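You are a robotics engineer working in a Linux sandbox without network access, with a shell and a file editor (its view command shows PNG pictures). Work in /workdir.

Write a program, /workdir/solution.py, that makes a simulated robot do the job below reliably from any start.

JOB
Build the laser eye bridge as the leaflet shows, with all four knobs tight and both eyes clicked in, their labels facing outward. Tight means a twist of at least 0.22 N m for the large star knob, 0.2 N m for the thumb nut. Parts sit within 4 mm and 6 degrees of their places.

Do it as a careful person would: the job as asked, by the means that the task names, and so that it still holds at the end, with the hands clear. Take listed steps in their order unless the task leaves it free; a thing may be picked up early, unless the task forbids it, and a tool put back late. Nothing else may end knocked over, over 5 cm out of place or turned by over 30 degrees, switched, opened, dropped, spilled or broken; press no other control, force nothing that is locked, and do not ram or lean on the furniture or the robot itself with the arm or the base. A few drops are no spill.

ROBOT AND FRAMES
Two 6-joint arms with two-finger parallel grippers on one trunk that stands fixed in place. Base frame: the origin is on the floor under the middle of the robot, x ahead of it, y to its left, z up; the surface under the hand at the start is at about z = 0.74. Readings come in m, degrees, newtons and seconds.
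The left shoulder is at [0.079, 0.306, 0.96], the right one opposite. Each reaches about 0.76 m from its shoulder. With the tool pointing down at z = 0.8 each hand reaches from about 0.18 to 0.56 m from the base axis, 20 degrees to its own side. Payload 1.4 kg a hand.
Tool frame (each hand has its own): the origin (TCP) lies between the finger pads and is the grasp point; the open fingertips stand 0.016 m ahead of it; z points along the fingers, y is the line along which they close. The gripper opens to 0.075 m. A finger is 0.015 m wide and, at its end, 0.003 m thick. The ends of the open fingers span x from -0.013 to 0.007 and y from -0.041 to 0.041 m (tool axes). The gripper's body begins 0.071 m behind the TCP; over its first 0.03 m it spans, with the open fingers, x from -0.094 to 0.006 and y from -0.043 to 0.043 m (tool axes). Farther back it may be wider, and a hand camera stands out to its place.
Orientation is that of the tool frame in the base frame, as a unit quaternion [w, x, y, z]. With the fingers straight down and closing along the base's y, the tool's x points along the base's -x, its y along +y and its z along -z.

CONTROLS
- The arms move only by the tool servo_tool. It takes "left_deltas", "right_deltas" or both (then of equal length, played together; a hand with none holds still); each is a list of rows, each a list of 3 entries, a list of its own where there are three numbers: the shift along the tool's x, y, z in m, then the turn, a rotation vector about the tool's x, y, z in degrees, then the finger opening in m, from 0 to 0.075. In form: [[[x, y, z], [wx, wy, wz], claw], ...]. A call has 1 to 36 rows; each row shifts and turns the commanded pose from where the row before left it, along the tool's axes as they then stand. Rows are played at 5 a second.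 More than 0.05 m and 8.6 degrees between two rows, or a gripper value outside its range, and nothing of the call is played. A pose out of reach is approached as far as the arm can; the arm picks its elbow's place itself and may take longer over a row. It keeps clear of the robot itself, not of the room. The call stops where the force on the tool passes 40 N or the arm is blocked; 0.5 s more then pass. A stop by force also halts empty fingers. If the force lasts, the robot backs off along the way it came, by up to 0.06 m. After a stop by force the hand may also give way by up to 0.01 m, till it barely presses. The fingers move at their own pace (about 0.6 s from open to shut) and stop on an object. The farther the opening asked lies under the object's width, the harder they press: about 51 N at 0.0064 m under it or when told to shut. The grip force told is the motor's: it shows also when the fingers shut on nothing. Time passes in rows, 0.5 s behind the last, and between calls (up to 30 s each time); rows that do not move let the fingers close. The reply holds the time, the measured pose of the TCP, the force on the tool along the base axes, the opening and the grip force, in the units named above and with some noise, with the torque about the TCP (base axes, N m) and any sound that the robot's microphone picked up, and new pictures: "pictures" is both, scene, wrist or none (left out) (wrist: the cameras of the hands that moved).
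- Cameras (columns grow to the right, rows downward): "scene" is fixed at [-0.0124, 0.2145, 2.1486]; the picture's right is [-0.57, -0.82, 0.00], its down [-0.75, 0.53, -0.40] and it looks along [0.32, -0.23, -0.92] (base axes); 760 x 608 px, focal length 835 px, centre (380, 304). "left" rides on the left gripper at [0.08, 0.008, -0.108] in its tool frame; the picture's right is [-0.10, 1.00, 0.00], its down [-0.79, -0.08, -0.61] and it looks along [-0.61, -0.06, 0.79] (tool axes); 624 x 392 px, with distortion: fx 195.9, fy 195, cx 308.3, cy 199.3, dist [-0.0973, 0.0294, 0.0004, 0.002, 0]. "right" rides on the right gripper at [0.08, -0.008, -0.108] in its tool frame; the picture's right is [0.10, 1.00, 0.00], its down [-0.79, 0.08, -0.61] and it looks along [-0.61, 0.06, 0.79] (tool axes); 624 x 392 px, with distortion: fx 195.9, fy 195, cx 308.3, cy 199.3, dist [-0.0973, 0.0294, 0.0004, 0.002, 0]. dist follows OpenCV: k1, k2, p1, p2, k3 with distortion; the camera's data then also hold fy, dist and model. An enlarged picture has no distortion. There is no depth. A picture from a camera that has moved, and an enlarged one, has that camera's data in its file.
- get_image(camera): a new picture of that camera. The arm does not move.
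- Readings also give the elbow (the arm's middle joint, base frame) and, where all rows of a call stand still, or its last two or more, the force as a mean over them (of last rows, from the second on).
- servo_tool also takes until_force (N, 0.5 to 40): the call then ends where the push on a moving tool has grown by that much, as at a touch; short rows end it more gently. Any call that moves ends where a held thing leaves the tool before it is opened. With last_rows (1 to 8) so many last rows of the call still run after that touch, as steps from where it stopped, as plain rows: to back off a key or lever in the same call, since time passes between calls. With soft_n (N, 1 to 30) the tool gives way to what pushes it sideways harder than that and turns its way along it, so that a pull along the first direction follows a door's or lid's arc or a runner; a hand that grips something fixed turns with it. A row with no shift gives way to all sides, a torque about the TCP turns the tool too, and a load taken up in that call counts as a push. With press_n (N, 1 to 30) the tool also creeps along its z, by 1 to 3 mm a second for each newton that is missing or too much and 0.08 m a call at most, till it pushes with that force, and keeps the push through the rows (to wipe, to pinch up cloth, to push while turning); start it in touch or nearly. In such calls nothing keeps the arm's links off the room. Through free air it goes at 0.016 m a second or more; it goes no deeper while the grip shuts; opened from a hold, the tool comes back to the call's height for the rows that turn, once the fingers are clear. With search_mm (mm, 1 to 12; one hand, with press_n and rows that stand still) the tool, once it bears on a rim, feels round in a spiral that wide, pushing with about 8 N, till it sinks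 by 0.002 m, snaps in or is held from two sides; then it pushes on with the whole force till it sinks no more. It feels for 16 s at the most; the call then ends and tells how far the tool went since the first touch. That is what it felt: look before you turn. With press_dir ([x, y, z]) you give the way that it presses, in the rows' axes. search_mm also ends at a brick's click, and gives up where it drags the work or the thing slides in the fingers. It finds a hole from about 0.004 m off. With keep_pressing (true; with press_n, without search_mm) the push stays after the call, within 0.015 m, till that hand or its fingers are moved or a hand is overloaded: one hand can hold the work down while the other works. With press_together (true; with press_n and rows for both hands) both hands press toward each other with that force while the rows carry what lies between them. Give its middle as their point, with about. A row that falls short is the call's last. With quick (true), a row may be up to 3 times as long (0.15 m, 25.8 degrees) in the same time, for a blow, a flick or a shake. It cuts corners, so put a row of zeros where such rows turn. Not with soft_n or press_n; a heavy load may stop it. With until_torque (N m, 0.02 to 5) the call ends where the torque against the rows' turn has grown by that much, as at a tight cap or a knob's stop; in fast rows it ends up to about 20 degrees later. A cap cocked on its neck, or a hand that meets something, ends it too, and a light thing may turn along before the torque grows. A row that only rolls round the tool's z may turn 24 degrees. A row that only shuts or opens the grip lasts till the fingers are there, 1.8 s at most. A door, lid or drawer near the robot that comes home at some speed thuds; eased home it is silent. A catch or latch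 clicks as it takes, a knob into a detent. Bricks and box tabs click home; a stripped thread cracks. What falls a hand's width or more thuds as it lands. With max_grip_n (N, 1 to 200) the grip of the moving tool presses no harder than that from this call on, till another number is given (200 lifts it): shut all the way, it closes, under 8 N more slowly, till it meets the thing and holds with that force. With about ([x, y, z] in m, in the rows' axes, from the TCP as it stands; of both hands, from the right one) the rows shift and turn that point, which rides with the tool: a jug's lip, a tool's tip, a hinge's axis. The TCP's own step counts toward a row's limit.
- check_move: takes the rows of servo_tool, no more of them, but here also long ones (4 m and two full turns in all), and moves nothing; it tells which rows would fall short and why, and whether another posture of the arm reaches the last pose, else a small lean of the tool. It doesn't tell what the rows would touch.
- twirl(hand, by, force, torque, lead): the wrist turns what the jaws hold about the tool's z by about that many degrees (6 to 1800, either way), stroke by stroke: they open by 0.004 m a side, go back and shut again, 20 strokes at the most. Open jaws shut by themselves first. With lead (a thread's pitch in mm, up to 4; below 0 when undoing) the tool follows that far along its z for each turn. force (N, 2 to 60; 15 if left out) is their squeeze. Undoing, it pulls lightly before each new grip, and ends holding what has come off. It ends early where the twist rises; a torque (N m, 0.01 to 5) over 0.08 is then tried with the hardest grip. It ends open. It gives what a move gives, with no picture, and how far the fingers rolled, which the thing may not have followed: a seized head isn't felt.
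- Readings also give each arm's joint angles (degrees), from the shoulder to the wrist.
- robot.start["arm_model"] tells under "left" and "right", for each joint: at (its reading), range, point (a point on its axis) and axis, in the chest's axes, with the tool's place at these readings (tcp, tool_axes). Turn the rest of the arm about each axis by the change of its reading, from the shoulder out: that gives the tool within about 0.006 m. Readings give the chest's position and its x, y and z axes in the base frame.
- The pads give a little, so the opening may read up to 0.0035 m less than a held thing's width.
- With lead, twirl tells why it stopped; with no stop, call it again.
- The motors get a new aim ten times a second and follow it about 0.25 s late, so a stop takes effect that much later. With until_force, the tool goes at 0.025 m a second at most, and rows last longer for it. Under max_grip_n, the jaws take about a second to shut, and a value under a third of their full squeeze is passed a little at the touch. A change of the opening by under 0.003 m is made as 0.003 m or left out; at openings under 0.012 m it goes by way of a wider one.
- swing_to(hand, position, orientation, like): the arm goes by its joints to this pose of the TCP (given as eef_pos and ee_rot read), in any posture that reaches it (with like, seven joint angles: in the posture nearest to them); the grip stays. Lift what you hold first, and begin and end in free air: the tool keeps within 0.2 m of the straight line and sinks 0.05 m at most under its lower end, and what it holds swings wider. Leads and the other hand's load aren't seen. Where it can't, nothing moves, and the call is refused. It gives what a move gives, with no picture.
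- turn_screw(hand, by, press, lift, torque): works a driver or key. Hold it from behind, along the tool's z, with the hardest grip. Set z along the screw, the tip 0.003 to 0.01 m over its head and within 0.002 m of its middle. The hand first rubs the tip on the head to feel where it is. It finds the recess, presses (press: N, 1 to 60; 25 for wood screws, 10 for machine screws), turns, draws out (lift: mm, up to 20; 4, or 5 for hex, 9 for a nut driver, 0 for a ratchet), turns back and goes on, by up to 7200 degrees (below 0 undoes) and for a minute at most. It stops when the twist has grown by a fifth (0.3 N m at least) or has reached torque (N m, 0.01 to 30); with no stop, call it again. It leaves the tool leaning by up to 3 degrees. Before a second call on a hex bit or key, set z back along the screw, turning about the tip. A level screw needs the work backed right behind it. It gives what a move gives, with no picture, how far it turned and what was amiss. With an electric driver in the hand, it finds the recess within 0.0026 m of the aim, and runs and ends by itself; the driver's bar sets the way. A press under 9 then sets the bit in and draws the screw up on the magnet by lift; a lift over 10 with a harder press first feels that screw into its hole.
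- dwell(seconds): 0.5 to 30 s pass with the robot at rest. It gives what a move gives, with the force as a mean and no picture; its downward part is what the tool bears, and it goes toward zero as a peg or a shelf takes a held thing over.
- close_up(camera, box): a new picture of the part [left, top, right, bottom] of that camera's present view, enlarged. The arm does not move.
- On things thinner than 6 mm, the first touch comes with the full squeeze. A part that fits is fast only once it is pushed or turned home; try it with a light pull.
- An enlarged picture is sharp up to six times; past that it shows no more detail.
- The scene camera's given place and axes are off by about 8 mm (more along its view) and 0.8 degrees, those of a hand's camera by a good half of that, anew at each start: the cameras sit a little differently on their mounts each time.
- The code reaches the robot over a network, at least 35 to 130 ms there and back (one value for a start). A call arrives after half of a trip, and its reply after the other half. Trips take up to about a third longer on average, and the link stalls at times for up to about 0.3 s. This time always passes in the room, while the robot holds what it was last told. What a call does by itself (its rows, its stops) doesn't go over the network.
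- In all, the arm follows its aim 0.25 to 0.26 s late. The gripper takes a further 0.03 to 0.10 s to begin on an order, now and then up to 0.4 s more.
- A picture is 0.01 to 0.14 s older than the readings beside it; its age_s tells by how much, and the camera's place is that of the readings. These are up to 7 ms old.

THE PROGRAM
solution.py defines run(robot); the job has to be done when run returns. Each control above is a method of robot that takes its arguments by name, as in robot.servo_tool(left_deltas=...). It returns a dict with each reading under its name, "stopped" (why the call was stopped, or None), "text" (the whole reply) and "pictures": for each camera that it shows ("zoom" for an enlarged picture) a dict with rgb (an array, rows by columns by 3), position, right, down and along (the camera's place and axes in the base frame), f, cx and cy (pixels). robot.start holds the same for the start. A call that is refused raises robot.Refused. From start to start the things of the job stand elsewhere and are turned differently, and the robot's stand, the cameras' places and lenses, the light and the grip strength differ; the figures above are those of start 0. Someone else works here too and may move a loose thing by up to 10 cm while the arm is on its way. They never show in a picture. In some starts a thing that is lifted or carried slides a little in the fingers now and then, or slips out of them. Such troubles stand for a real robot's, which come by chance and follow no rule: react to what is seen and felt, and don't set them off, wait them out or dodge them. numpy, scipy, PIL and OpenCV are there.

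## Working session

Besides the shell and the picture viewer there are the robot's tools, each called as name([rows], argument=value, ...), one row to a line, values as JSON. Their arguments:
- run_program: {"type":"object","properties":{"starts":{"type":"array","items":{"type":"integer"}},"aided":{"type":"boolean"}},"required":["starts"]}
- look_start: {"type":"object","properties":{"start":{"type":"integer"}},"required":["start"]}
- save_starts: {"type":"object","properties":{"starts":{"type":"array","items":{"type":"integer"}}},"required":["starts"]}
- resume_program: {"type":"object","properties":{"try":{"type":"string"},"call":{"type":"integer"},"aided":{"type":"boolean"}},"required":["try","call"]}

Start 0 reads:
time_s: 0.0
left_eef_pos: [0.3011, 0.3928, 0.9665]
left_ee_rot: [-0.005, -0.001, 1.0, 0.004]
left_contact_force: [0.5, 0.3, 0.1]
left_moment: [-0.01, 0.03, -0.06]
left_width: 0.0749
left_finger_force: 0.0
left_joint angles: [-17.7, 6.6, 0.0, 100.9, 73.0, 90.6, -17.6]
left_elbow: [0.1079, 0.315, 1.222]
right_eef_pos: [0.2835, -0.2735, 0.9679]
right_ee_rot: [-0.001, 0.0, 1.0, 0.002]
right_contact_force: [0.1, -0.5, -0.2]
right_moment: [-0.03, -0.01, 0.0]
right_width: 0.0749
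right_finger_force: 0.1
right_joint angles: [5.5, -0.6, 0.0, 108.0, 72.7, 89.8, 5.5]
right_elbow: [0.0768, -0.2979, 1.2241]
chest position: [0.0, 0.0, 0.9599]
chest axes: [[1.0, 0.0, 0.0], [0.0, 1.0, 0.0], [0.0, 0.0, 1.0]]
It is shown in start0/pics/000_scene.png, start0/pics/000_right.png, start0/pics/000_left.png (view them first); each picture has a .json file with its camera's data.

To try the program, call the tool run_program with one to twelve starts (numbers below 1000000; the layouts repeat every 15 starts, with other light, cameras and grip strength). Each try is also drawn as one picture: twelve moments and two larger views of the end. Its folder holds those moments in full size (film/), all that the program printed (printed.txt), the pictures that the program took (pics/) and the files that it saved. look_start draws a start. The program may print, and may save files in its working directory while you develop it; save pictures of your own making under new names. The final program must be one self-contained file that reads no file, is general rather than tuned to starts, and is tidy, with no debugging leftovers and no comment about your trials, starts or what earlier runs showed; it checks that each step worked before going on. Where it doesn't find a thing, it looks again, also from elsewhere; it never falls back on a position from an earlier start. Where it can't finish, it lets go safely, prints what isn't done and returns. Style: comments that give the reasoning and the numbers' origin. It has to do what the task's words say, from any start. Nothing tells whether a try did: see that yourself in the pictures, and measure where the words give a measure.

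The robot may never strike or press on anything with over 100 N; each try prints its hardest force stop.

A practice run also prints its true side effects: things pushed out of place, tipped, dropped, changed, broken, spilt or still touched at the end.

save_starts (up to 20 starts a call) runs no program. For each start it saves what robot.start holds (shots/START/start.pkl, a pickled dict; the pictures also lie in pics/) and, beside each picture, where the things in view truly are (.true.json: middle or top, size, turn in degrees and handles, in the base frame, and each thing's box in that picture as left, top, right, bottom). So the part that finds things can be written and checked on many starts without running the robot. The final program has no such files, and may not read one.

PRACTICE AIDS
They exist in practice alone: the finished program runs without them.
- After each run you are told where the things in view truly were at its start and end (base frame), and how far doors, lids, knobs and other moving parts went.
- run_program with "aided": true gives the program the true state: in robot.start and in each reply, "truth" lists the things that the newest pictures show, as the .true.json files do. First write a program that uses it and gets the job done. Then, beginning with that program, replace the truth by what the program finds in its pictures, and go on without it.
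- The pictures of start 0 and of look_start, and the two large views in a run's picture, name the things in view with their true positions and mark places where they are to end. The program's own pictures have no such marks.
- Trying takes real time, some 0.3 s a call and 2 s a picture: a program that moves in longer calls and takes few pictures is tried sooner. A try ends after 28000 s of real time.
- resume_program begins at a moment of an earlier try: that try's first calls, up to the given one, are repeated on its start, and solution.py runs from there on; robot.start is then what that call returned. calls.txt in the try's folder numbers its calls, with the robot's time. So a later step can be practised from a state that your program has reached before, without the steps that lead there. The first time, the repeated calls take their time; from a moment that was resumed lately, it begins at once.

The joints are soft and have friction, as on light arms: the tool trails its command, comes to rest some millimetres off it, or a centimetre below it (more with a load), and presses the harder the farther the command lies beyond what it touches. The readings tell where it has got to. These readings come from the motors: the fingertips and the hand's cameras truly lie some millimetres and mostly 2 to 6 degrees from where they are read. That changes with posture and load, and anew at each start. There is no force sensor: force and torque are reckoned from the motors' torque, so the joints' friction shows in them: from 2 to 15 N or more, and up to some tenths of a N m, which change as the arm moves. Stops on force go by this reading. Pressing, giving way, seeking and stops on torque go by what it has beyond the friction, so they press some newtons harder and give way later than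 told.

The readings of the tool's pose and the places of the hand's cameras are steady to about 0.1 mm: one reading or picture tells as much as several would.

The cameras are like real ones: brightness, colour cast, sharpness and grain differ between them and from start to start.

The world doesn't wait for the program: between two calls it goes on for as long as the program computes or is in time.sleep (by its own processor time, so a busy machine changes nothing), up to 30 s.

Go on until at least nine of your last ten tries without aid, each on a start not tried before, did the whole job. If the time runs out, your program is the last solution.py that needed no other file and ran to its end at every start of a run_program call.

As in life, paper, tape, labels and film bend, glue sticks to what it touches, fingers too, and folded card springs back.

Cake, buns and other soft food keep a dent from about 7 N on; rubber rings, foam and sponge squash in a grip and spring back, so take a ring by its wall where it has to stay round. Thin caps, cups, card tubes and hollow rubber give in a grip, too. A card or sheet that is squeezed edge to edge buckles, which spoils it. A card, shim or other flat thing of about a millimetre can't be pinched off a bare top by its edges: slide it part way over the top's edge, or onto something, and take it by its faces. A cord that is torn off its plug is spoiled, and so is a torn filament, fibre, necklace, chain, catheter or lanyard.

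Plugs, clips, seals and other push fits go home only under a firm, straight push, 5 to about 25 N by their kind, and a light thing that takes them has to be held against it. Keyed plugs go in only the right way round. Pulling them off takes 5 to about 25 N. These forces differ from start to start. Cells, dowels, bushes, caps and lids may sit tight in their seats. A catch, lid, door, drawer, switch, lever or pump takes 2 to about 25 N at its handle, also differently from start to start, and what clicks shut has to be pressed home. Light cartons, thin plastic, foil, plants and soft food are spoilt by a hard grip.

```bash
cd /workdir; ls -laR . | head -50; cat start0/pics/*.json; nproc; free -g; python3 -V; pip list 2>/dev/null
```

```text
.:
total 16
drwxr-xr-x  4 agent agent 4096 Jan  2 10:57 .
drwxr-xr-x 22 root  root  4096 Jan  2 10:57 ..
drwxr-xr-x  2 agent agent 4096 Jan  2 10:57 pics
drwxr-xr-x  3 agent agent 4096 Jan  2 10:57 start0

./pics:
total 8
drwxr-xr-x 2 agent agent 4096 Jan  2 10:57 .
drwxr-xr-x 4 agent agent 4096 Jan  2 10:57 ..

./start0:
total 12
drwxr-xr-x 3 agent agent 4096 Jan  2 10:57 .
drwxr-xr-x 4 agent agent 4096 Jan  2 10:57 ..
drwxr-xr-x 2 agent agent 4096 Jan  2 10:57 pics

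./start0/pics:
total 1240
drwxr-xr-x 2 agent agent   4096 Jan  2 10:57 .
drwxr-xr-x 3 agent agent   4096 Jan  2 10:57 ..
-rw-r--r-- 1 agent agent    274 Jan  1  1970 000_left.json
-rw-r--r-- 1 agent agent 295903 Jan  1  1970 000_left.png
-rw-r--r-- 1 agent agent    275 Jan  1  1970 000_right.json
-rw-r--r-- 1 agent agent 321795 Jan  1  1970 000_right.png
-rw-r--r-- 1 agent agent    198 Jan  1  1970 000_scene.json
-rw-r--r-- 1 agent agent 623641 Jan  1  1970 000_scene.png
{"position": [0.2218, 0.3995, 1.076], "right": [0.0962, 0.9953, 0.008], "down": [0.7937, -0.0816, 0.6028], "along": [0.6006, -0.0516, -0.7979], "f": 195.9, "cx": 308.3, "cy": 199.3, "fy": 195.0, "dist": [-0.0973, 0.0294, 0.0004, 0.002, 0], "model": "radial", "age_s": 0.021}{"position": [0.2042, -0.2813, 1.0763], "right": [-0.0972, 0.9952, 0.0051], "down": [0.788, 0.0738, 0.6112], "along": [0.6079, 0.0635, -0.7915], "f": 195.9, "cx": 308.3, "cy": 199.3, "fy": 195.0, "dist": [-0.0973, 0.0294, 0.0004, 0.002, 0], "model": "radial", "age_s": 0.028}{"position": [-0.0124, 0.2145, 2.1486], "right": [-0.5737, -0.819, 0.0], "down": [-0.7519, 0.5267, -0.3965], "along": [0.3248, -0.2275, -0.918], "f": 835.2, "cx": 380.0, "cy": 304.0, "age_s": 0.049}2
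               total        used        free      shared  buff/cache   available
Mem:               3           0           3           0           0           3
Swap:              0           0           0
Python 3.13.15
```

View /workdir/start0/pics/000_scene.png

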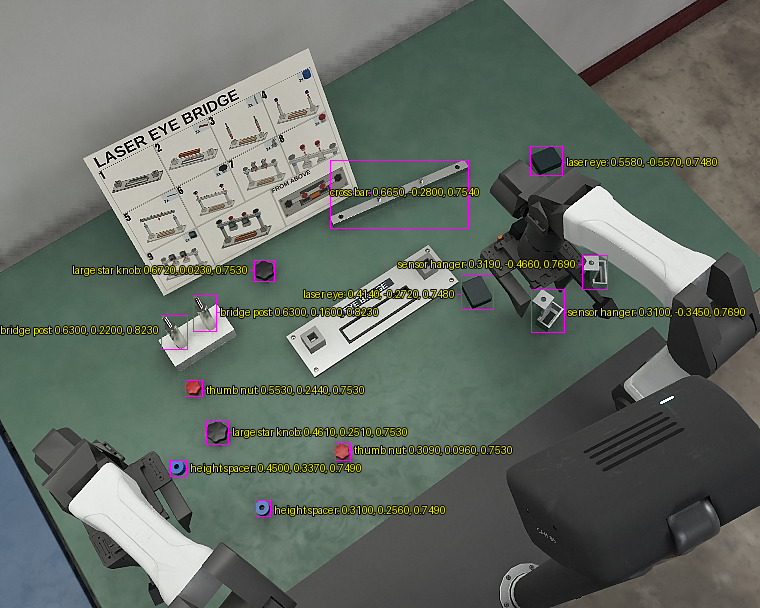

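View /workdir/start0/pics/000_left.png

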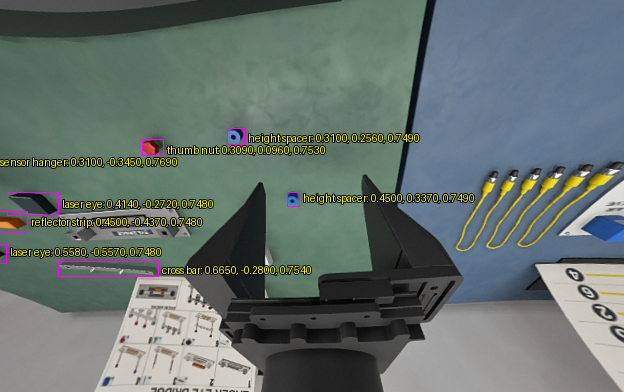

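View /workdir/start0/pics/000_right.png

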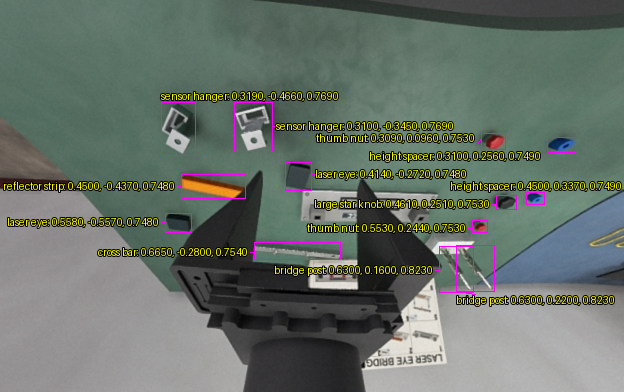

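```bash
cd /workdir; cat > solution.py <<'E'
import numpy as np, pickle
from PIL import Image
def run(robot):
    s=robot.start
    print({k:(v if k not in('pictures',) else list(v)) for k,v in s.items()})
    boxes={'leaf':[70,40,370,300],'l1':[90,120,200,220],'l2':[160,90,270,190],'l3':[230,55,340,155],'l4':[115,190,225,300],'l5':[180,150,290,260],'l6':[250,120,360,230],
     'base':[280,235,470,385],'posts':[140,280,260,380],'bar':[320,140,480,250],'hang':[500,235,620,345],'knob':[160,370,280,480]}
    for k,b in boxes.items():
        r=robot.close_up(camera='scene',box=b)
        p=r['pictures']['zoom']
        print(k,p['rgb'].shape,{a:b for a,b in p.items() if a!='rgb'}, r['text'])
        Image.fromarray(p['rgb']).save('z_%s.png'%k)
E
```

```text
(no output)
```

run_program(starts=[0], aided=true)

```text
start 0: the program ran to its end; ended at 4 s after 12 calls; force stops 0; side effects: none; picture: runs/001_start0/film.png
truly, at the start (base frame, m): cross bar middle [0.665, -0.28, 0.754], turned -100.0 degrees; bridge post middle [0.63, 0.22, 0.823], turned -90.0 degrees; height spacer middle [0.45, 0.337, 0.749], turned -55.0 degrees; sensor hanger middle [0.31, -0.345, 0.769], turned -74.0 degrees; bridge post middle [0.63, 0.16, 0.823], turned -90.0 degrees; height spacer middle [0.31, 0.256, 0.749], turned -21.0 degrees; sensor hanger middle [0.319, -0.466, 0.769], turned -38.0 degrees; reflector strip middle [0.45, -0.437, 0.748], turned -104.0 degrees; large star knob middle [0.672, 0.023, 0.753], turned 63.0 degrees; thumb nut middle [0.553, 0.244, 0.753], turned -95.0 degrees; laser eye middle [0.558, -0.557, 0.748], turned -10.0 degrees; large star knob middle [0.461, 0.251, 0.753], turned 108.0 degrees; thumb nut middle [0.309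, 0.096, 0.753], turned -121.0 degrees; laser eye middle [0.414, -0.272, 0.748], turned -101.0 degrees
truly, at the end (base frame, m): cross bar middle [0.665, -0.28, 0.754], turned -100.0 degrees; bridge post middle [0.63, 0.22, 0.823], turned -90.0 degrees; height spacer middle [0.45, 0.337, 0.749], turned -55.0 degrees; sensor hanger middle [0.31, -0.345, 0.769], turned -74.0 degrees; bridge post middle [0.63, 0.16, 0.823], turned -90.0 degrees; height spacer middle [0.31, 0.256, 0.749], turned -21.0 degrees; sensor hanger middle [0.319, -0.466, 0.769], turned -38.0 degrees; reflector strip middle [0.45, -0.437, 0.748], turned -104.0 degrees; large star knob middle [0.672, 0.023, 0.753], turned 63.0 degrees; thumb nut middle [0.553, 0.244, 0.753], turned -95.0 degrees; laser eye middle [0.558, -0.557, 0.748], turned -10.0 degrees; large star knob middle [0.461, 0.251, 0.753], turned 108.0 degrees; thumb nut middle [0.309, 0.096, 0.753], turned -121.0 degrees; laser eye middle [0.414, -0.272, 0.748], turned -101.0 degrees
'cy': 1513.9, 'age_s': 0.028} 6.08 times; it has an f, cx and cy of its own
l4 (608, 760, 3) {'position': array([-0.0124,  0.2145,  2.1486]), 'right': array([-0.5737, -0.819 ,  0.    ]), 'down': array([-0.7519,  0.5267, -0.3965]), 'along': array([ 0.3248, -0.2275, -0.918 ]), 'f': 4616.6, 'cx': 1540.7, 'cy': 630.1, 'age_s': 0.048} 5.53 times; it has an f, cx and cy of its own
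l5 (608, 760, 3) {'position': array([-0.0124,  0.2145,  2.1486]), 'right': array([-0.5737, -0.819 ,  0.    ]), 'down': array([-0.7519,  0.5267, -0.3965]), 'along': array([ 0.3248, -0.2275, -0.918 ]), 'f': 4616.6, 'cx': 1181.5, 'cy': 851.2, 'age_s': 0.024} 5.53 times; it has an f, cx and cy of its own
l6 (608, 760, 3) {'position': array([-0.0124,  0.2145,  2.1486]), 'right': array([-0.5737, -0.819 ,  0.    ]), 'down': array([-0.7519,  0.5267, -0.3965]), 'along': array([ 0.3248, -0.2275, -0.918 ]), 'f': 4616.6, 'cx': 794.5, 'cy': 1017.0, 'age_s': 0.024} 5.53 times; it has an f, cx and cy of its own
base (608, 760, 3) {'position': array([-0.0124,  0.2145,  2.1486]), 'right': array([-0.5737, -0.819 ,  0.    ]), 'down': array([-0.7519,  0.5267, -0.3965]), 'along': array([ 0.3248, -0.2275, -0.918 ]), 'f': 3340.9, 'cx': 400.0, 'cy': 280.0, 'age_s': 0.024} 4.00 times; it has an f, cx and cy of its own
posts (608, 760, 3) {'position': array([-0.0124,  0.2145,  2.1486]), 'right': array([-0.5737, -0.819 ,  0.    ]), 'down': array([-0.7519,  0.5267, -0.3965]), 'along': array([ 0.3248, -0.2275, -0.918 ]), 'f': 5078.2, 'cx': 1474.4, 'cy': 145.9, 'age_s': 0.044} 6.08 times; it has an f, cx and cy of its own
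bar (608, 760, 3) {'position': array([-0.0124,  0.2145,  2.1486]), 'right': array([-0.5737, -0.819 ,  0.    ]), 'down': array([-0.7519,  0.5267, -0.3965]), 'along': array([ 0.3248, -0.2275, -0.918 ]), 'f': 3967.4, 'cx': 285.0, 'cy': 821.8, 'age_s': 0.05} 4.75 times; it has an f, cx and cy of its own
hang (608, 760, 3) {'position': array([-0.0124,  0.2145,  2.1486]), 'right': array([-0.5737, -0.819 ,  0.    ]), 'down': array([-0.7519,  0.5267, -0.3965]), 'along': array([ 0.3248, -0.2275, -0.918 ]), 'f': 4616.6, 'cx': -614.9, 'cy': 381.4, 'age_s': 0.037} 5.53 times; it has an f, cx and cy of its own
knob (608, 760, 3) {'position': array([-0.0124,  0.2145,  2.1486]), 'right': array([-0.5737, -0.819 ,  0.    ]), 'down': array([-0.7519,  0.5267, -0.3965]), 'along': array([ 0.3248, -0.2275, -0.918 ]), 'f': 4616.6, 'cx': 1264.4, 'cy': -364.8, 'age_s': 0.033} 5.53 times; it has an f, cx and cy of its own
```

save_starts(starts=[0,1,2,3,4,5,6,7,8,9,10,11,12,13,14])

```text
shots/0: start.pkl, pics/000_scene.true.json, pics/000_right.true.json, pics/000_left.true.json
shots/1: start.pkl, pics/000_scene.true.json, pics/000_right.true.json, pics/000_left.true.json
shots/2: start.pkl, pics/000_scene.true.json, pics/000_right.true.json, pics/000_left.true.json
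shots/3: start.pkl, pics/000_scene.true.json, pics/000_right.true.json, pics/000_left.true.json
shots/4: start.pkl, pics/000_scene.true.json, pics/000_right.true.json, pics/000_left.true.json
shots/5: start.pkl, pics/000_scene.true.json, pics/000_right.true.json, pics/000_left.true.json
shots/6: start.pkl, pics/000_scene.true.json, pics/000_right.true.json, pics/000_left.true.json
shots/7: start.pkl, pics/000_scene.true.json, pics/000_right.true.json, pics/000_left.true.json
shots/8: start.pkl, pics/000_scene.true.json, pics/000_right.true.json, pics/000_left.true.json
shots/9: start.pkl, pics/000_scene.true.json, pics/000_right.true.json, pics/000_left.true.json
shots/10: start.pkl, pics/000_scene.true.json, pics/000_right.true.json, pics/000_left.true.json
shots/11: start.pkl, pics/000_scene.true.json, pics/000_right.true.json, pics/000_left.true.json
shots/12: start.pkl, pics/000_scene.true.json, pics/000_right.true.json, pics/000_left.true.json
shots/13: start.pkl, pics/000_scene.true.json, pics/000_right.true.json, pics/000_left.true.json
shots/14: start.pkl, pics/000_scene.true.json, pics/000_right.true.json, pics/000_left.true.json
```

```bash
cd /workdir; find runs | head -60; head -c 7000 runs/001_start0/printed.txt; cat shots/0/pics/000_scene.true.json
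```

```text
runs
runs/001_start0
runs/001_start0/z_leaf.png
runs/001_start0/film
runs/001_start0/film/01_0s.png
runs/001_start0/film/07_4s.png
runs/001_start0/film/03_0s.png
runs/001_start0/film/11_4s.png
runs/001_start0/film/09_4s.png
runs/001_start0/film/02_0s.png
runs/001_start0/film/08_4s.png
runs/001_start0/film/00_0s.png
runs/001_start0/film/10_4s.png
runs/001_start0/film/04_0s.png
runs/001_start0/film/05_0s.png
runs/001_start0/film/06_4s.png
runs/001_start0/z_base.png
runs/001_start0/calls.txt
runs/001_start0/solution.py
runs/001_start0/z_l5.png
runs/001_start0/z_knob.png
runs/001_start0/z_hang.png
runs/001_start0/z_bar.png
runs/001_start0/z_l2.png
runs/001_start0/z_l3.png
runs/001_start0/z_l6.png
runs/001_start0/z_l1.png
runs/001_start0/printed.txt
runs/001_start0/z_posts.png
runs/001_start0/pics
runs/001_start0/pics/011_zoom.png
runs/001_start0/pics/007_zoom.json
runs/001_start0/pics/012_zoom.json
runs/001_start0/pics/004_zoom.png
runs/001_start0/pics/008_zoom.png
runs/001_start0/pics/000_scene.png
runs/001_start0/pics/003_zoom.json
runs/001_start0/pics/005_zoom.png
runs/001_start0/pics/000_left.json
runs/001_start0/pics/000_left.png
runs/001_start0/pics/002_zoom.json
runs/001_start0/pics/000_scene.json
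runs/001_start0/pics/012_zoom.png
runs/001_start0/pics/011_zoom.json
runs/001_start0/pics/007_zoom.png
runs/001_start0/pics/010_zoom.json
runs/001_start0/pics/008_zoom.json
runs/001_start0/pics/009_zoom.png
runs/001_start0/pics/000_right.png
runs/001_start0/pics/001_zoom.png
runs/001_start0/pics/001_zoom.json
runs/001_start0/pics/006_zoom.json
runs/001_start0/pics/006_zoom.png
runs/001_start0/pics/004_zoom.json
runs/001_start0/pics/010_zoom.png
runs/001_start0/pics/003_zoom.png
runs/001_start0/pics/009_zoom.json
runs/001_start0/pics/002_zoom.png
runs/001_start0/pics/005_zoom.json
runs/001_start0/pics/000_right.json
{'stopped': None, 'text': 'time_s: 0.0\nleft_eef_pos: [0.3011, 0.3928, 0.9665]\nleft_ee_rot: [-0.005, -0.001, 1.0, 0.004]\nleft_contact_force: [0.5, 0.3, 0.1]\nleft_moment: [-0.01, 0.03, -0.06]\nleft_width: 0.0749\nleft_finger_force: 0.0\nleft_joint angles: [-17.7, 6.6, 0.0, 100.9, 73.0, 90.6, -17.6]\nleft_elbow: [0.1079, 0.315, 1.222]\nright_eef_pos: [0.2835, -0.2735, 0.9679]\nright_ee_rot: [-0.001, 0.0, 1.0, 0.002]\nright_contact_force: [0.1, -0.5, -0.2]\nright_moment: [-0.03, -0.01, 0.0]\nright_width: 0.0749\nright_finger_force: 0.1\nright_joint angles: [5.5, -0.6, 0.0, 108.0, 72.7, 89.8, 5.5]\nright_elbow: [0.0768, -0.2979, 1.2241]\nchest position: [0.0, 0.0, 0.9599]\nchest axes: [[1.0, 0.0, 0.0], [0.0, 1.0, 0.0], [0.0, 0.0, 1.0]]', 'time_s': 0.0, 'left_eef_pos': [0.3011, 0.3928, 0.9665], 'left_ee_rot': [-0.005, -0.001, 1.0, 0.004], 'left_contact_force': [0.5, 0.3, 0.1], 'left_moment': [-0.01, 0.03, -0.06], 'left_width': 0.0749, 'left_finger_force': 0.0, 'left_joint angles': [-17.7, 6.6, 0.0, 100.9, 73.0, 90.6, -17.6], 'left_elbow': [0.1079, 0.315, 1.222], 'right_eef_pos': [0.2835, -0.2735, 0.9679], 'right_ee_rot': [-0.001, 0.0, 1.0, 0.002], 'right_contact_force':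 [0.1, -0.5, -0.2], 'right_moment': [-0.03, -0.01, 0.0], 'right_width': 0.0749, 'right_finger_force': 0.1, 'right_joint angles': [5.5, -0.6, 0.0, 108.0, 72.7, 89.8, 5.5], 'right_elbow': [0.0768, -0.2979, 1.2241], 'chest position': [0.0, 0.0, 0.9599], 'chest axes': [[1.0, 0.0, 0.0], [0.0, 1.0, 0.0], [0.0, 0.0, 1.0]], 'truth': [{'name': 'cross bar', 'centre': [0.665, -0.28, 0.754], 'size': [0.29, 0.018, 0.029], 'yaw': -100.0, 'tilt': 0, 'foot_top_z': [0.74, 0.769]}, {'name': 'bridge post', 'centre': [0.63, 0.22, 0.823], 'size': [0.019, 0.019, 0.154], 'yaw': -90.0, 'tilt': 0, 'foot_top_z': [0.746, 0.9]}, {'name': 'height spacer', 'centre': [0.45, 0.337, 0.749], 'size': [0.023, 0.023, 0.018], 'yaw': -55.0, 'tilt': 0, 'foot_top_z': [0.74, 0.758]}, {'name': 'sensor hanger', 'centre': [0.31, -0.345, 0.769], 'size': [0.047, 0.049, 0.058], 'yaw': -74.0, 'tilt': 0, 'foot_top_z': [0.74, 0.798]}, {'name': 'bridge post', 'centre': [0.63, 0.16, 0.823], 'size': [0.019, 0.019, 0.154], 'yaw': -90.0, 'tilt': 0, 'foot_top_z': [0.746, 0.9]}, {'name': 'height spacer', 'centre': [0.31, 0.256, 0.749], 'size': [0.023, 0.023, 0.018], 'yaw': -21.0, 'tilt': 0, 'foot_top_z': [0.74, 0.758]}, {'name': 'sensor hanger', 'centre': [0.319, -0.466, 0.769], 'size': [0.047, 0.049, 0.058], 'yaw': -38.0, 'tilt': 0, 'foot_top_z': [0.74, 0.798]}, {'name': 'reflector strip', 'centre': [0.45, -0.437, 0.748], 'size': [0.14, 0.024, 0.016], 'yaw': -104.0, 'tilt': 0, 'foot_top_z': [0.74, 0.756]}, {'name': 'large star knob', 'centre': [0.672, 0.023, 0.753], 'size': [0.034, 0.036, 0.027], 'yaw': 63.0, 'tilt': 0, 'foot_top_z': [0.74, 0.767]}, {'name': 'thumb nut', 'centre': [0.553, 0.244, 0.753], 'size': [0.024, 0.026, 0.027], 'yaw': -95.0, 'tilt': 0, 'foot_top_z': [0.74, 0.767]}, {'name': 'laser eye', 'centre': [0.558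, -0.557, 0.748], 'size': [0.04, 0.017, 0.05], 'yaw': -10.0, 'tilt': 90, 'foot_top_z': [0.74, 0.757]}, {'name': 'large star knob', 'centre': [0.461, 0.251, 0.753], 'size': [0.034, 0.036, 0.027], 'yaw': 108.0, 'tilt': 0, 'foot_top_z': [0.74, 0.767]}, {'name': 'thumb nut', 'centre': [0.309, 0.096, 0.753], 'size': [0.024, 0.026, 0.027], 'yaw': -121.0, 'tilt': 0, 'foot_top_z': [0.74, 0.767]}, {'name': 'laser eye', 'centre': [0.414, -0.272, 0.748], 'size': [0.04, 0.017, 0.05], 'yaw': -101.0, 'tilt': 90, 'foot_top_z': [0.74, 0.757]}], 'pictures': ['scene', 'right', 'left'], 'arm_model': {'left': {'at': [-17.7, 6.57, 0.0, 100.85, 73.05, 90.59, -17.62], 'range': [[-148.0, 173.0], [-88.0, 118.0], [0.0, 0.0], [2.0, 175.0], [-88.0, 88.0], [2.0, 178.0], [-118.0, 118.0]], 'point': [[0.06, 0.3, -0.0409], [0.0791, 0.3061, 0.0], [0.0791, 0.3061, 0.0], [0.1078, 0.3152, 0.2623], [0.3476, 0.3918, 0.2462], [0.3847, 0.4036, 0.1719], [0.3467, 0.3919, 0.1369]], 'axis': [[0.0, 0.0, -1.0], [-0.3041, 0.9527, 0.0], [0.0, 0.0, 0.0], [-0.3041, 0.9527, 0.0], [-0.3041, 0.9527, 0.0], [0.9526, 0.3041, -0.0081], [0.0109, -0.0073, 0.9999]], 'slides': [False, False, False, False, False, False, False], 'tcp': [0.3012, 0.3928, 0.0064], 'tool_axes': [[-0.9999, -0.0014, 0.0109], [-0.0013, 1.0, 0.0073], [-0.0109, 0.0073, -0.9999]]}, 'right': {'at': [5.5, -0.56, 0.0, 107.98, 72.66, 89.81, 5.48], 'range': [[-148.0, 173.0], [-88.0, 118.0], [0.0, 0.0], [2.0, 175.0], [-88.0, 88.0], [2.0, 178.0], [-118.0, 118.0]], 'point': [[0.06, -0.3, -0.0409], [0.0799, -0.2981, 0.0], [0.0799, -0.2981, 0.0], [0.0773, -0.2983, 0.264], [0.3279, -0.2742, 0.2479], [0.3671, -0.2704, 0.1739], [0.3278, -0.2741, 0.1386]], 'axis': [[0.0, 0.0, 1.0], [-0.0958, 0.9954, 0.0], [0.0, 0.0, 0.0], [-0.0958, 0.9954, 0.0], [-0.0958, 0.9954, 0.0], [-0.9954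, -0.0958, 0.0012], [-0.0015, 0.0032, -1.0]], 'slides': [False, False, False, False, False, False, False], 'tcp': [0.2836, -0.2737, 0.0077], 'tool_axes': [[-1.0, -0.0002, 0.0015], [-0.0002, 1.0, 0.0032], [-0.0015, 0.0032, -1.0]]}}}
leaf (608, 760, 3) {'position': array([-0.0124,  0.2145,  2.1486]), 'right': array([-0.5737, -0.819 ,  0.    ]), 'down': array([-0.7519,  0.5267, -0.3965]), 'along': array([ 0.3248, -0.2275, -0.918 ]), 'f': 1953.2, 'cx': 754.2, 'cy': 617.4, 'age_s': 0.052} 2.34 times; it has an f, cx and cy of its own
l1 (608, 760, 3) {'position': array([-0.0124,  0.2145,  2.1486]), 'right': array([-0.5737, -0.819 ,  0.    ]), 'down': array([-0.7519,  0.5267, -0.3965]), 'along': array([ 0.3248, -0.2275, -0.918 ]), 'f': 5078.2, 'cx': 1808.8, 'cy': 1118.7, 'age_s': 0.052} 6.08 times; it has an f, cx and cy of its own
l2 (608, 760, 3) {'position': array([-0.0124,  0.2145,  2.1486]), 'right': array([-0.5737, -0.819 ,  0.    ]), 'down': array([-0.7519,  0.5267, -0.3965]), 'along': array([ 0.3248, -0.2275, -0.918 ]), 'f': 5078.2, 'cx': 1383.2, 'cy': 1301.1, 'age_s': 0.028} 6.08 times; it has an f, cx and cy of its own
l3 (608, 760, 3) {'position': array([-0.0124,  0.2145,  2.1486]), 'right': array([-0.5737, -0.819 ,  0.    ]), 'down': array([-0.7519,  0.5267, -0.3965]), 'along': array([ 0.3248, -0.2275, -0.918 ]), 'f': 5078.2, 'cx': 957.6, 'cy': 1513.9, 'age_s': 0.028} 6.08 times; it has an f, cx and cy of its own
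l4 (608, 760, 3) {'position': array([-0.0124,  0.2145,  2.1486]), 'right': array([-0.5737, -0.819 ,  0.    ]), 'down': array([-0.7519,  0.5267, -0.3965]), 'along': array([ 0.3248, -0.2275, -0.918 ]), 'f': 4616.6, 'cx': 1540.7, 'cy': 630.1, 'age_s': 0.048} 5.53 times; it has an f, cx and cy of its own
l5 (608, 760, 3) {'position': array([-0.0124,  0.2145,  2.1486]), 'right': array([-0.5737, -0.819 ,  0.    ]), 'down': array([-0.7519,  0.5267, -0.3965]), 'along': array([ 0.3248, -0.2275, -0.918 ]), 'f': 4616.6, 'cx': 1181.5, 'cy': 851.2, 'age_s': 0.024} 5.53 times; it has an f, cx and cy of its own
l6 (608, 760, 3) {'position': array([-0.0124,  0.2145,  2.1486]), 'right': array([-0.5737, -0.819 ,  0.    ]), 'down': array([-0.7519,  0.5267, -0.3965]), 'along'{"time_s": 0.0, "things": [{"name": "cross bar", "centre": [0.665, -0.28, 0.754], "size": [0.29, 0.018, 0.029], "yaw": -100.0, "tilt": 0, "foot_top_z": [0.74, 0.769], "box": [330, 160, 468, 228]}, {"name": "bridge post", "centre": [0.63, 0.22, 0.823], "size": [0.019, 0.019, 0.154], "yaw": -90.0, "tilt": 0, "foot_top_z": [0.746, 0.9], "box": [161, 315, 187, 349]}, {"name": "height spacer", "centre": [0.45, 0.337, 0.749], "size": [0.023, 0.023, 0.018], "yaw": -55.0, "tilt": 0, "foot_top_z": [0.74, 0.758], "box": [170, 460, 186, 476]}, {"name": "sensor hanger", "centre": [0.31, -0.345, 0.769], "size": [0.047, 0.049, 0.058], "yaw": -74.0, "tilt": 0, "foot_top_z": [0.74, 0.798], "box": [531, 289, 564, 332]}, {"name": "bridge post", "centre": [0.63, 0.16, 0.823], "size": [0.019, 0.019, 0.154], "yaw": -90.0, "tilt": 0, "foot_top_z": [0.746, 0.9], "box": [193, 295, 216, 331]}, {"name": "height spacer", "centre": [0.31, 0.256, 0.749], "size": [0.023, 0.023, 0.018], "yaw": -21.0, "tilt": 0, "foot_top_z": [0.74, 0.758], "box": [255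, 500, 270, 516]}, {"name": "sensor hanger", "centre": [0.319, -0.466, 0.769], "size": [0.047, 0.049, 0.058], "yaw": -38.0, "tilt": 0, "foot_top_z": [0.74, 0.798], "box": [582, 255, 607, 289]}, {"name": "reflector strip", "centre": [0.45, -0.437, 0.748], "size": [0.14, 0.024, 0.016], "yaw": -104.0, "tilt": 0, "foot_top_z": [0.74, 0.756]}, {"name": "large star knob", "centre": [0.672, 0.023, 0.753], "size": [0.034, 0.036, 0.027], "yaw": 63.0, "tilt": 0, "foot_top_z": [0.74, 0.767], "box": [254, 260, 274, 281]}, {"name": "thumb nut", "centre": [0.553, 0.244, 0.753], "size": [0.024, 0.026, 0.027], "yaw": -95.0, "tilt": 0, "foot_top_z": [0.74, 0.767], "box": [185, 380, 202, 396]}, {"name": "laser eye", "centre": [0.558, -0.557, 0.748], "size": [0.04, 0.017, 0.05], "yaw": -10.0, "tilt": 90, "foot_top_z": [0.74, 0.757], "box": [530, 146, 562, 175]}, {"name": "large star knob", "centre": [0.461, 0.251, 0.753], "size": [0.034, 0.036, 0.027], "yaw": 108.0, "tilt": 0, "foot_top_z": [0.74, 0.767], "box": [206, 421, 228, 444]}, {"name": "thumb nut", "centre": [0.309, 0.096, 0.753], "size": [0.024, 0.026, 0.027], "yaw": -121.0, "tilt": 0, "foot_top_z": [0.74, 0.767], "box": [335, 443, 350, 460]}, {"name": "laser eye", "centre": [0.414, -0.272, 0.748], "size": [0.04, 0.017, 0.05], "yaw": -101.0, "tilt": 90, "foot_top_z": [0.74, 0.757], "box": [461, 275, 493, 309]}]}
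```

View /workdir/runs/001_start0/film.png

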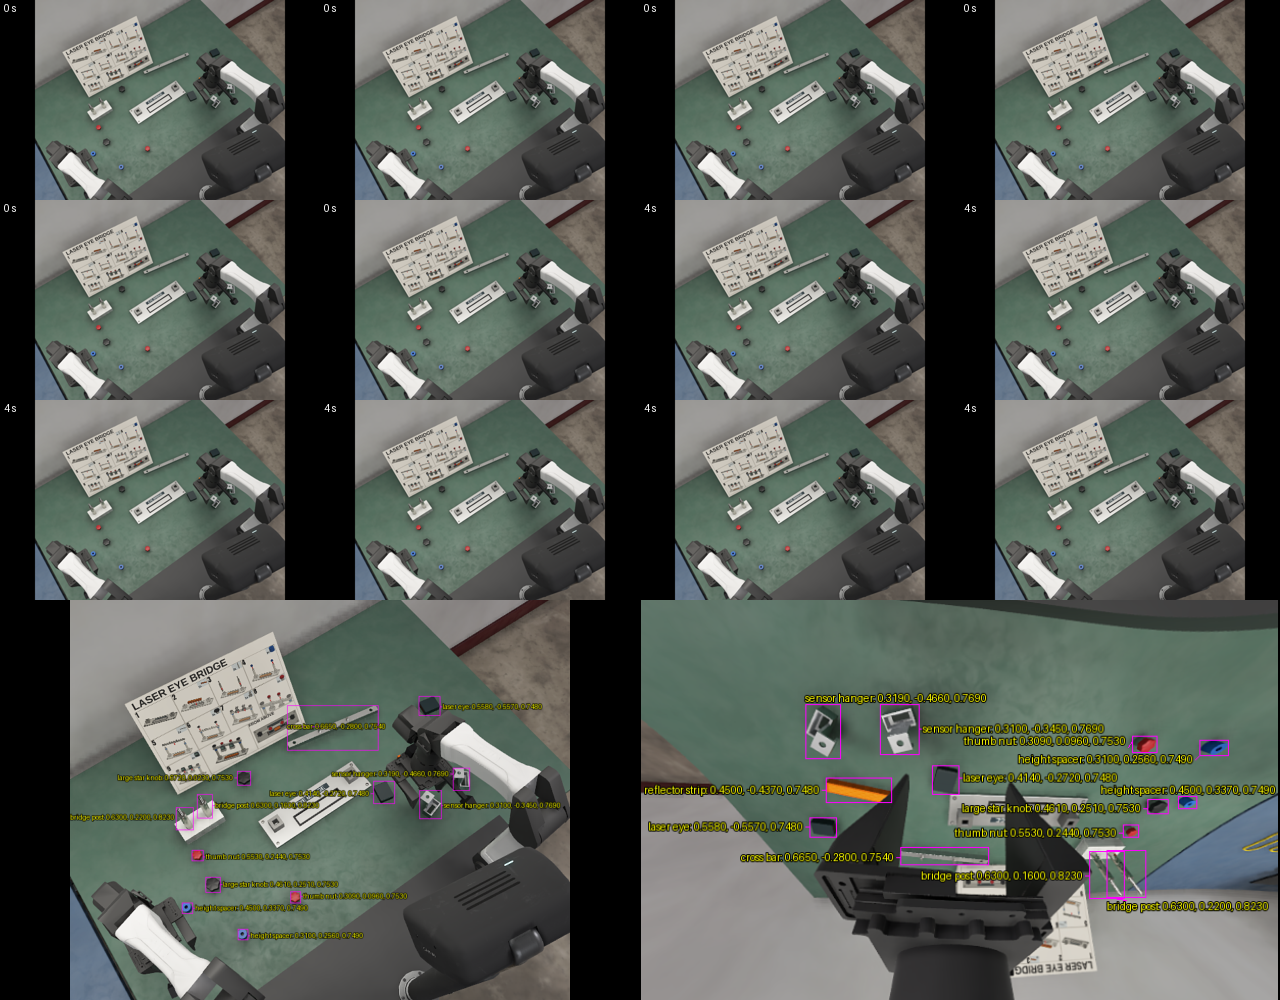

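View /workdir/runs/001_start0/z_leaf.png

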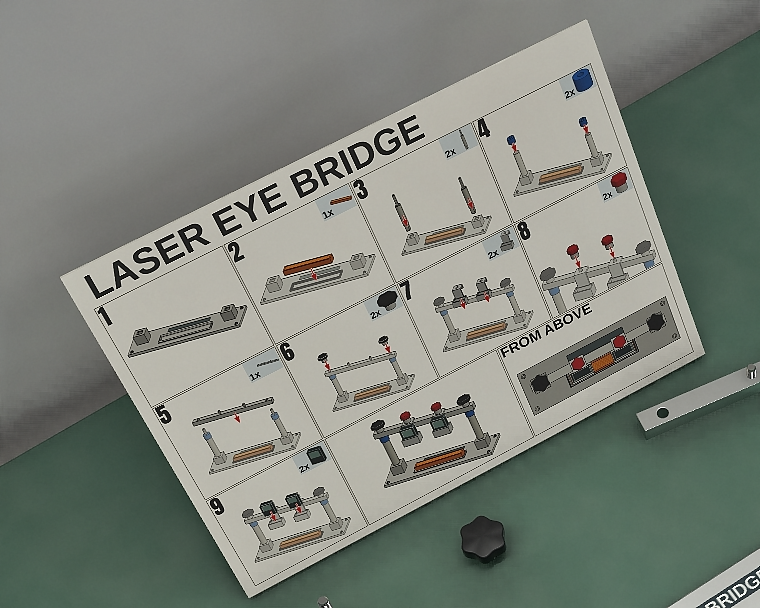

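```bash
cd /workdir; cat > /tmp/m.py <<'E'
import cv2,json,numpy as np
# stitch zooms into rectified leaflet
d='runs/001_start0/pics/'
import glob
cams=[(cv2.imread(f[:-5]+'.png'),json.load(open(f))) for f in sorted(glob.glob(d+'*zoom.json'))]
src=np.float32([[84,159],[309,48],[357,193],[165,296]])
W,H=1800,1250
Hm=cv2.getPerspectiveTransform(np.float32([[0,0],[W,0],[W,H],[0,H]]),src)
out=np.zeros((H,W,3),np.uint8)
for im,c in cams[:7]:
    s=c['f']/835.2
    A=np.array([[s,0,c['cx']-380*s],[0,s,c['cy']-304*s],[0,0,1]])
    w=cv2.warpPerspective(im,A@Hm,(W,H),flags=cv2.WARP_INVERSE_MAP|cv2.INTER_CUBIC)
    m=cv2.warpPerspective(np.full(im.shape[:2],255,np.uint8),A@Hm,(W,H),flags=cv2.WARP_INVERSE_MAP)
    m=cv2.erode(m,np.ones((7,7)))
    out[m==255]=w[m==255]
cv2.imwrite('leaf.png',out)
E
python3 /tmp/m.py; python3 -c "
import cv2,scipy,numpy;print(cv2.__version__,scipy.__version__,numpy.__version__)
import importlib
for m in ['matplotlib','sklearn','torch','numba','skimage']:
    try: importlib.import_module(m);print(m)
    except Exception as e: print('no',m)
"; which gcc g++
```

```text
4.12.0 1.16.1 2.3.5
no matplotlib
no sklearn
no torch
no numba
no skimagewhich: no gcc in (/usr/local/sbin:/usr/local/bin:/usr/sbin:/usr/bin:/sbin:/bin)
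which: no g++ in (/usr/local/sbin:/usr/local/bin:/usr/sbin:/usr/bin:/sbin:/bin)
```

View /workdir/leaf.png

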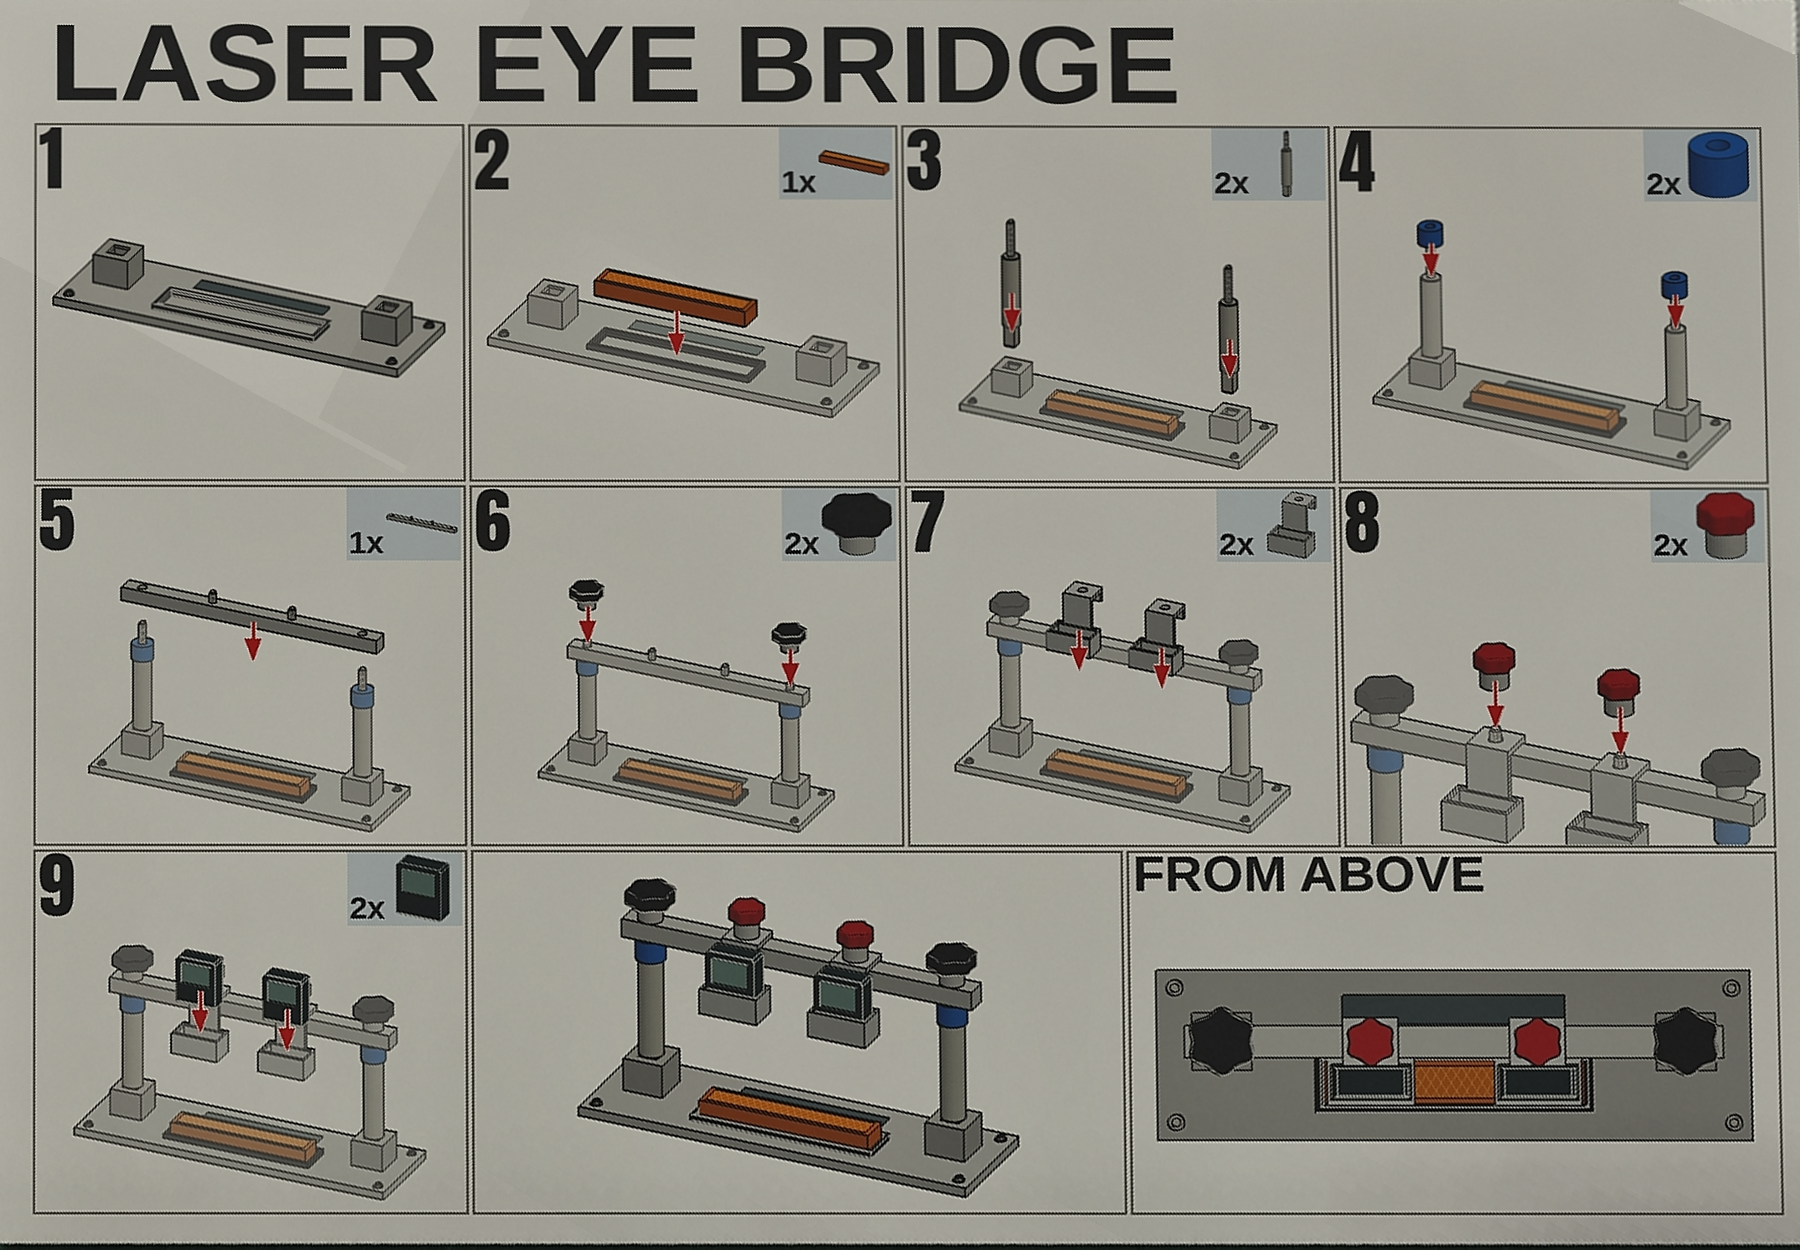

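```bash
cd /workdir; python3 -c "
import cv2,numpy as np
d='runs/001_start0/'
ims=[cv2.imread(d+'z_%s.png'%k) for k in ['base','posts','bar','hang']]
cv2.imwrite('v.png',np.vstack([np.hstack(ims[:2]),np.hstack(ims[2:])]))
import pickle
ims=[pickle.load(open('shots/%d/start.pkl'%i,'rb'))['pictures']['scene']['rgb'][:,:,::-1] for i in range(15)]
for i in range(15):
    p=pickle.load(open('shots/%d/start.pkl'%i,'rb'));s=p['pictures']['scene'];print(i,s['position'],s['along'],s['f'],s['rgb'].shape,p['chest position'],p['left_eef_pos'],p['right_eef_pos'])
for k in range(3):
    l=[ims[min(14,k*6+j)] for j in range(6)]
    cv2.imwrite('v%d.png'%k,np.vstack([np.hstack(l[:3]),np.hstack(l[3:])]))
"
```

```text
0 [-0.0124  0.2145  2.1486] [ 0.3248 -0.2275 -0.918 ] 835.2 (608, 760, 3) [0.0, 0.0, 0.9599] [0.3011, 0.3928, 0.9665] [0.2835, -0.2735, 0.9679]
1 [ 0.2134 -0.221   1.8858] [ 0.2219  0.1527 -0.963 ] 726.9 (608, 760, 3) [-0.0001, 0.0, 0.9599] [0.2711, 0.449, 0.9652] [0.2945, -0.1558, 1.0182]
2 [0.2801 0.2444 1.8419] [ 0.2239 -0.2616 -0.9388] 792.7 (608, 760, 3) [-0.0, -0.0, 0.96] [0.2752, 0.4472, 0.9668] [0.2471, -0.478, 0.9888]
3 [0.0631 0.4228 1.7037] [ 0.3344 -0.399  -0.8538] 596.0 (608, 760, 3) [0.0001, 0.0, 0.96] [0.3385, 0.2042, 0.9684] [0.2713, -0.45, 1.0174]
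4 [ 0.1556 -0.1594  1.8402] [ 0.2044  0.1985 -0.9586] 568.7 (608, 760, 3) [-0.0001, 0.0001, 0.9599] [0.2465, 0.4866, 0.9674] [0.3131, -0.1171, 0.9685]
5 [ 0.1481 -0.0901  1.8814] [ 0.2556  0.0944 -0.9621] 597.8 (608, 760, 3) [0.0001, -0.0001, 0.9602] [0.2589, 0.4706, 0.9669] [0.3202, -0.0915, 0.9687]
6 [ 0.2597 -0.126   1.915 ] [ 0.1645  0.0478 -0.9852] 714.1 (608, 760, 3) [-0.0001, -0.0, 0.96] [0.2916, 0.4179, 0.9677] [0.2263, -0.5045, 1.0205]
7 [ 0.2345 -0.0248  1.8435] [ 0.2084  0.0818 -0.9746] 617.6 (608, 760, 3) [-0.0, 0.0002, 0.9602] [0.2564, 0.469, 0.9665] [0.3109, -0.1169, 0.9686]
8 [0.2293 0.2396 1.8246] [ 0.2413 -0.2587 -0.9353] 654.7 (608, 760, 3) [0.0002, 0.0001, 0.9602] [0.2423, 0.4848, 0.9665] [0.2813, -0.4409, 0.9661]
9 [0.2525 0.1147 1.8506] [ 0.2013 -0.062  -0.9776] 656.9 (608, 760, 3) [-0.0, -0.0001, 0.9602] [0.2772, 0.4407, 0.9675] [0.3389, -0.2001, 0.968]
10 [0.1129 0.9878 1.0674] [ 0.4312 -0.876  -0.2162] 721.4 (608, 760, 3) [0.0001, 0.0, 0.9599] [0.262, 0.4657, 0.9667] [0.3079, -0.1264, 0.9684]
11 [ 0.2512 -0.066   1.8094] [ 0.1911  0.0777 -0.9785] 591.2 (608, 760, 3) [-0.0, 0.0001, 0.9599] [0.2823, 0.4335, 0.9659] [0.2875, -0.1677, 0.9979]
12 [0.186  0.3113 1.839 ] [ 0.2422 -0.1993 -0.9495] 661.7 (608, 760, 3) [-0.0001, -0.0, 0.9602] [0.2394, 0.4882, 1.0263] [0.321, -0.0947, 0.9685]
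13 [0.1473 0.2414 1.8785] [ 0.2974 -0.2394 -0.9243] 782.3 (608, 760, 3) [-0.0002, 0.0, 0.9602] [0.2732, 0.4442, 0.9658] [0.2831, -0.176, 1.0071]
14 [0.0721 0.118  2.1472] [ 0.311  -0.1738 -0.9344] 835.2 (608, 760, 3) [0.0002, 0.0001, 0.9599] [0.2613, 0.0751, 1.0113] [0.3379, -0.2024, 0.9683]
```

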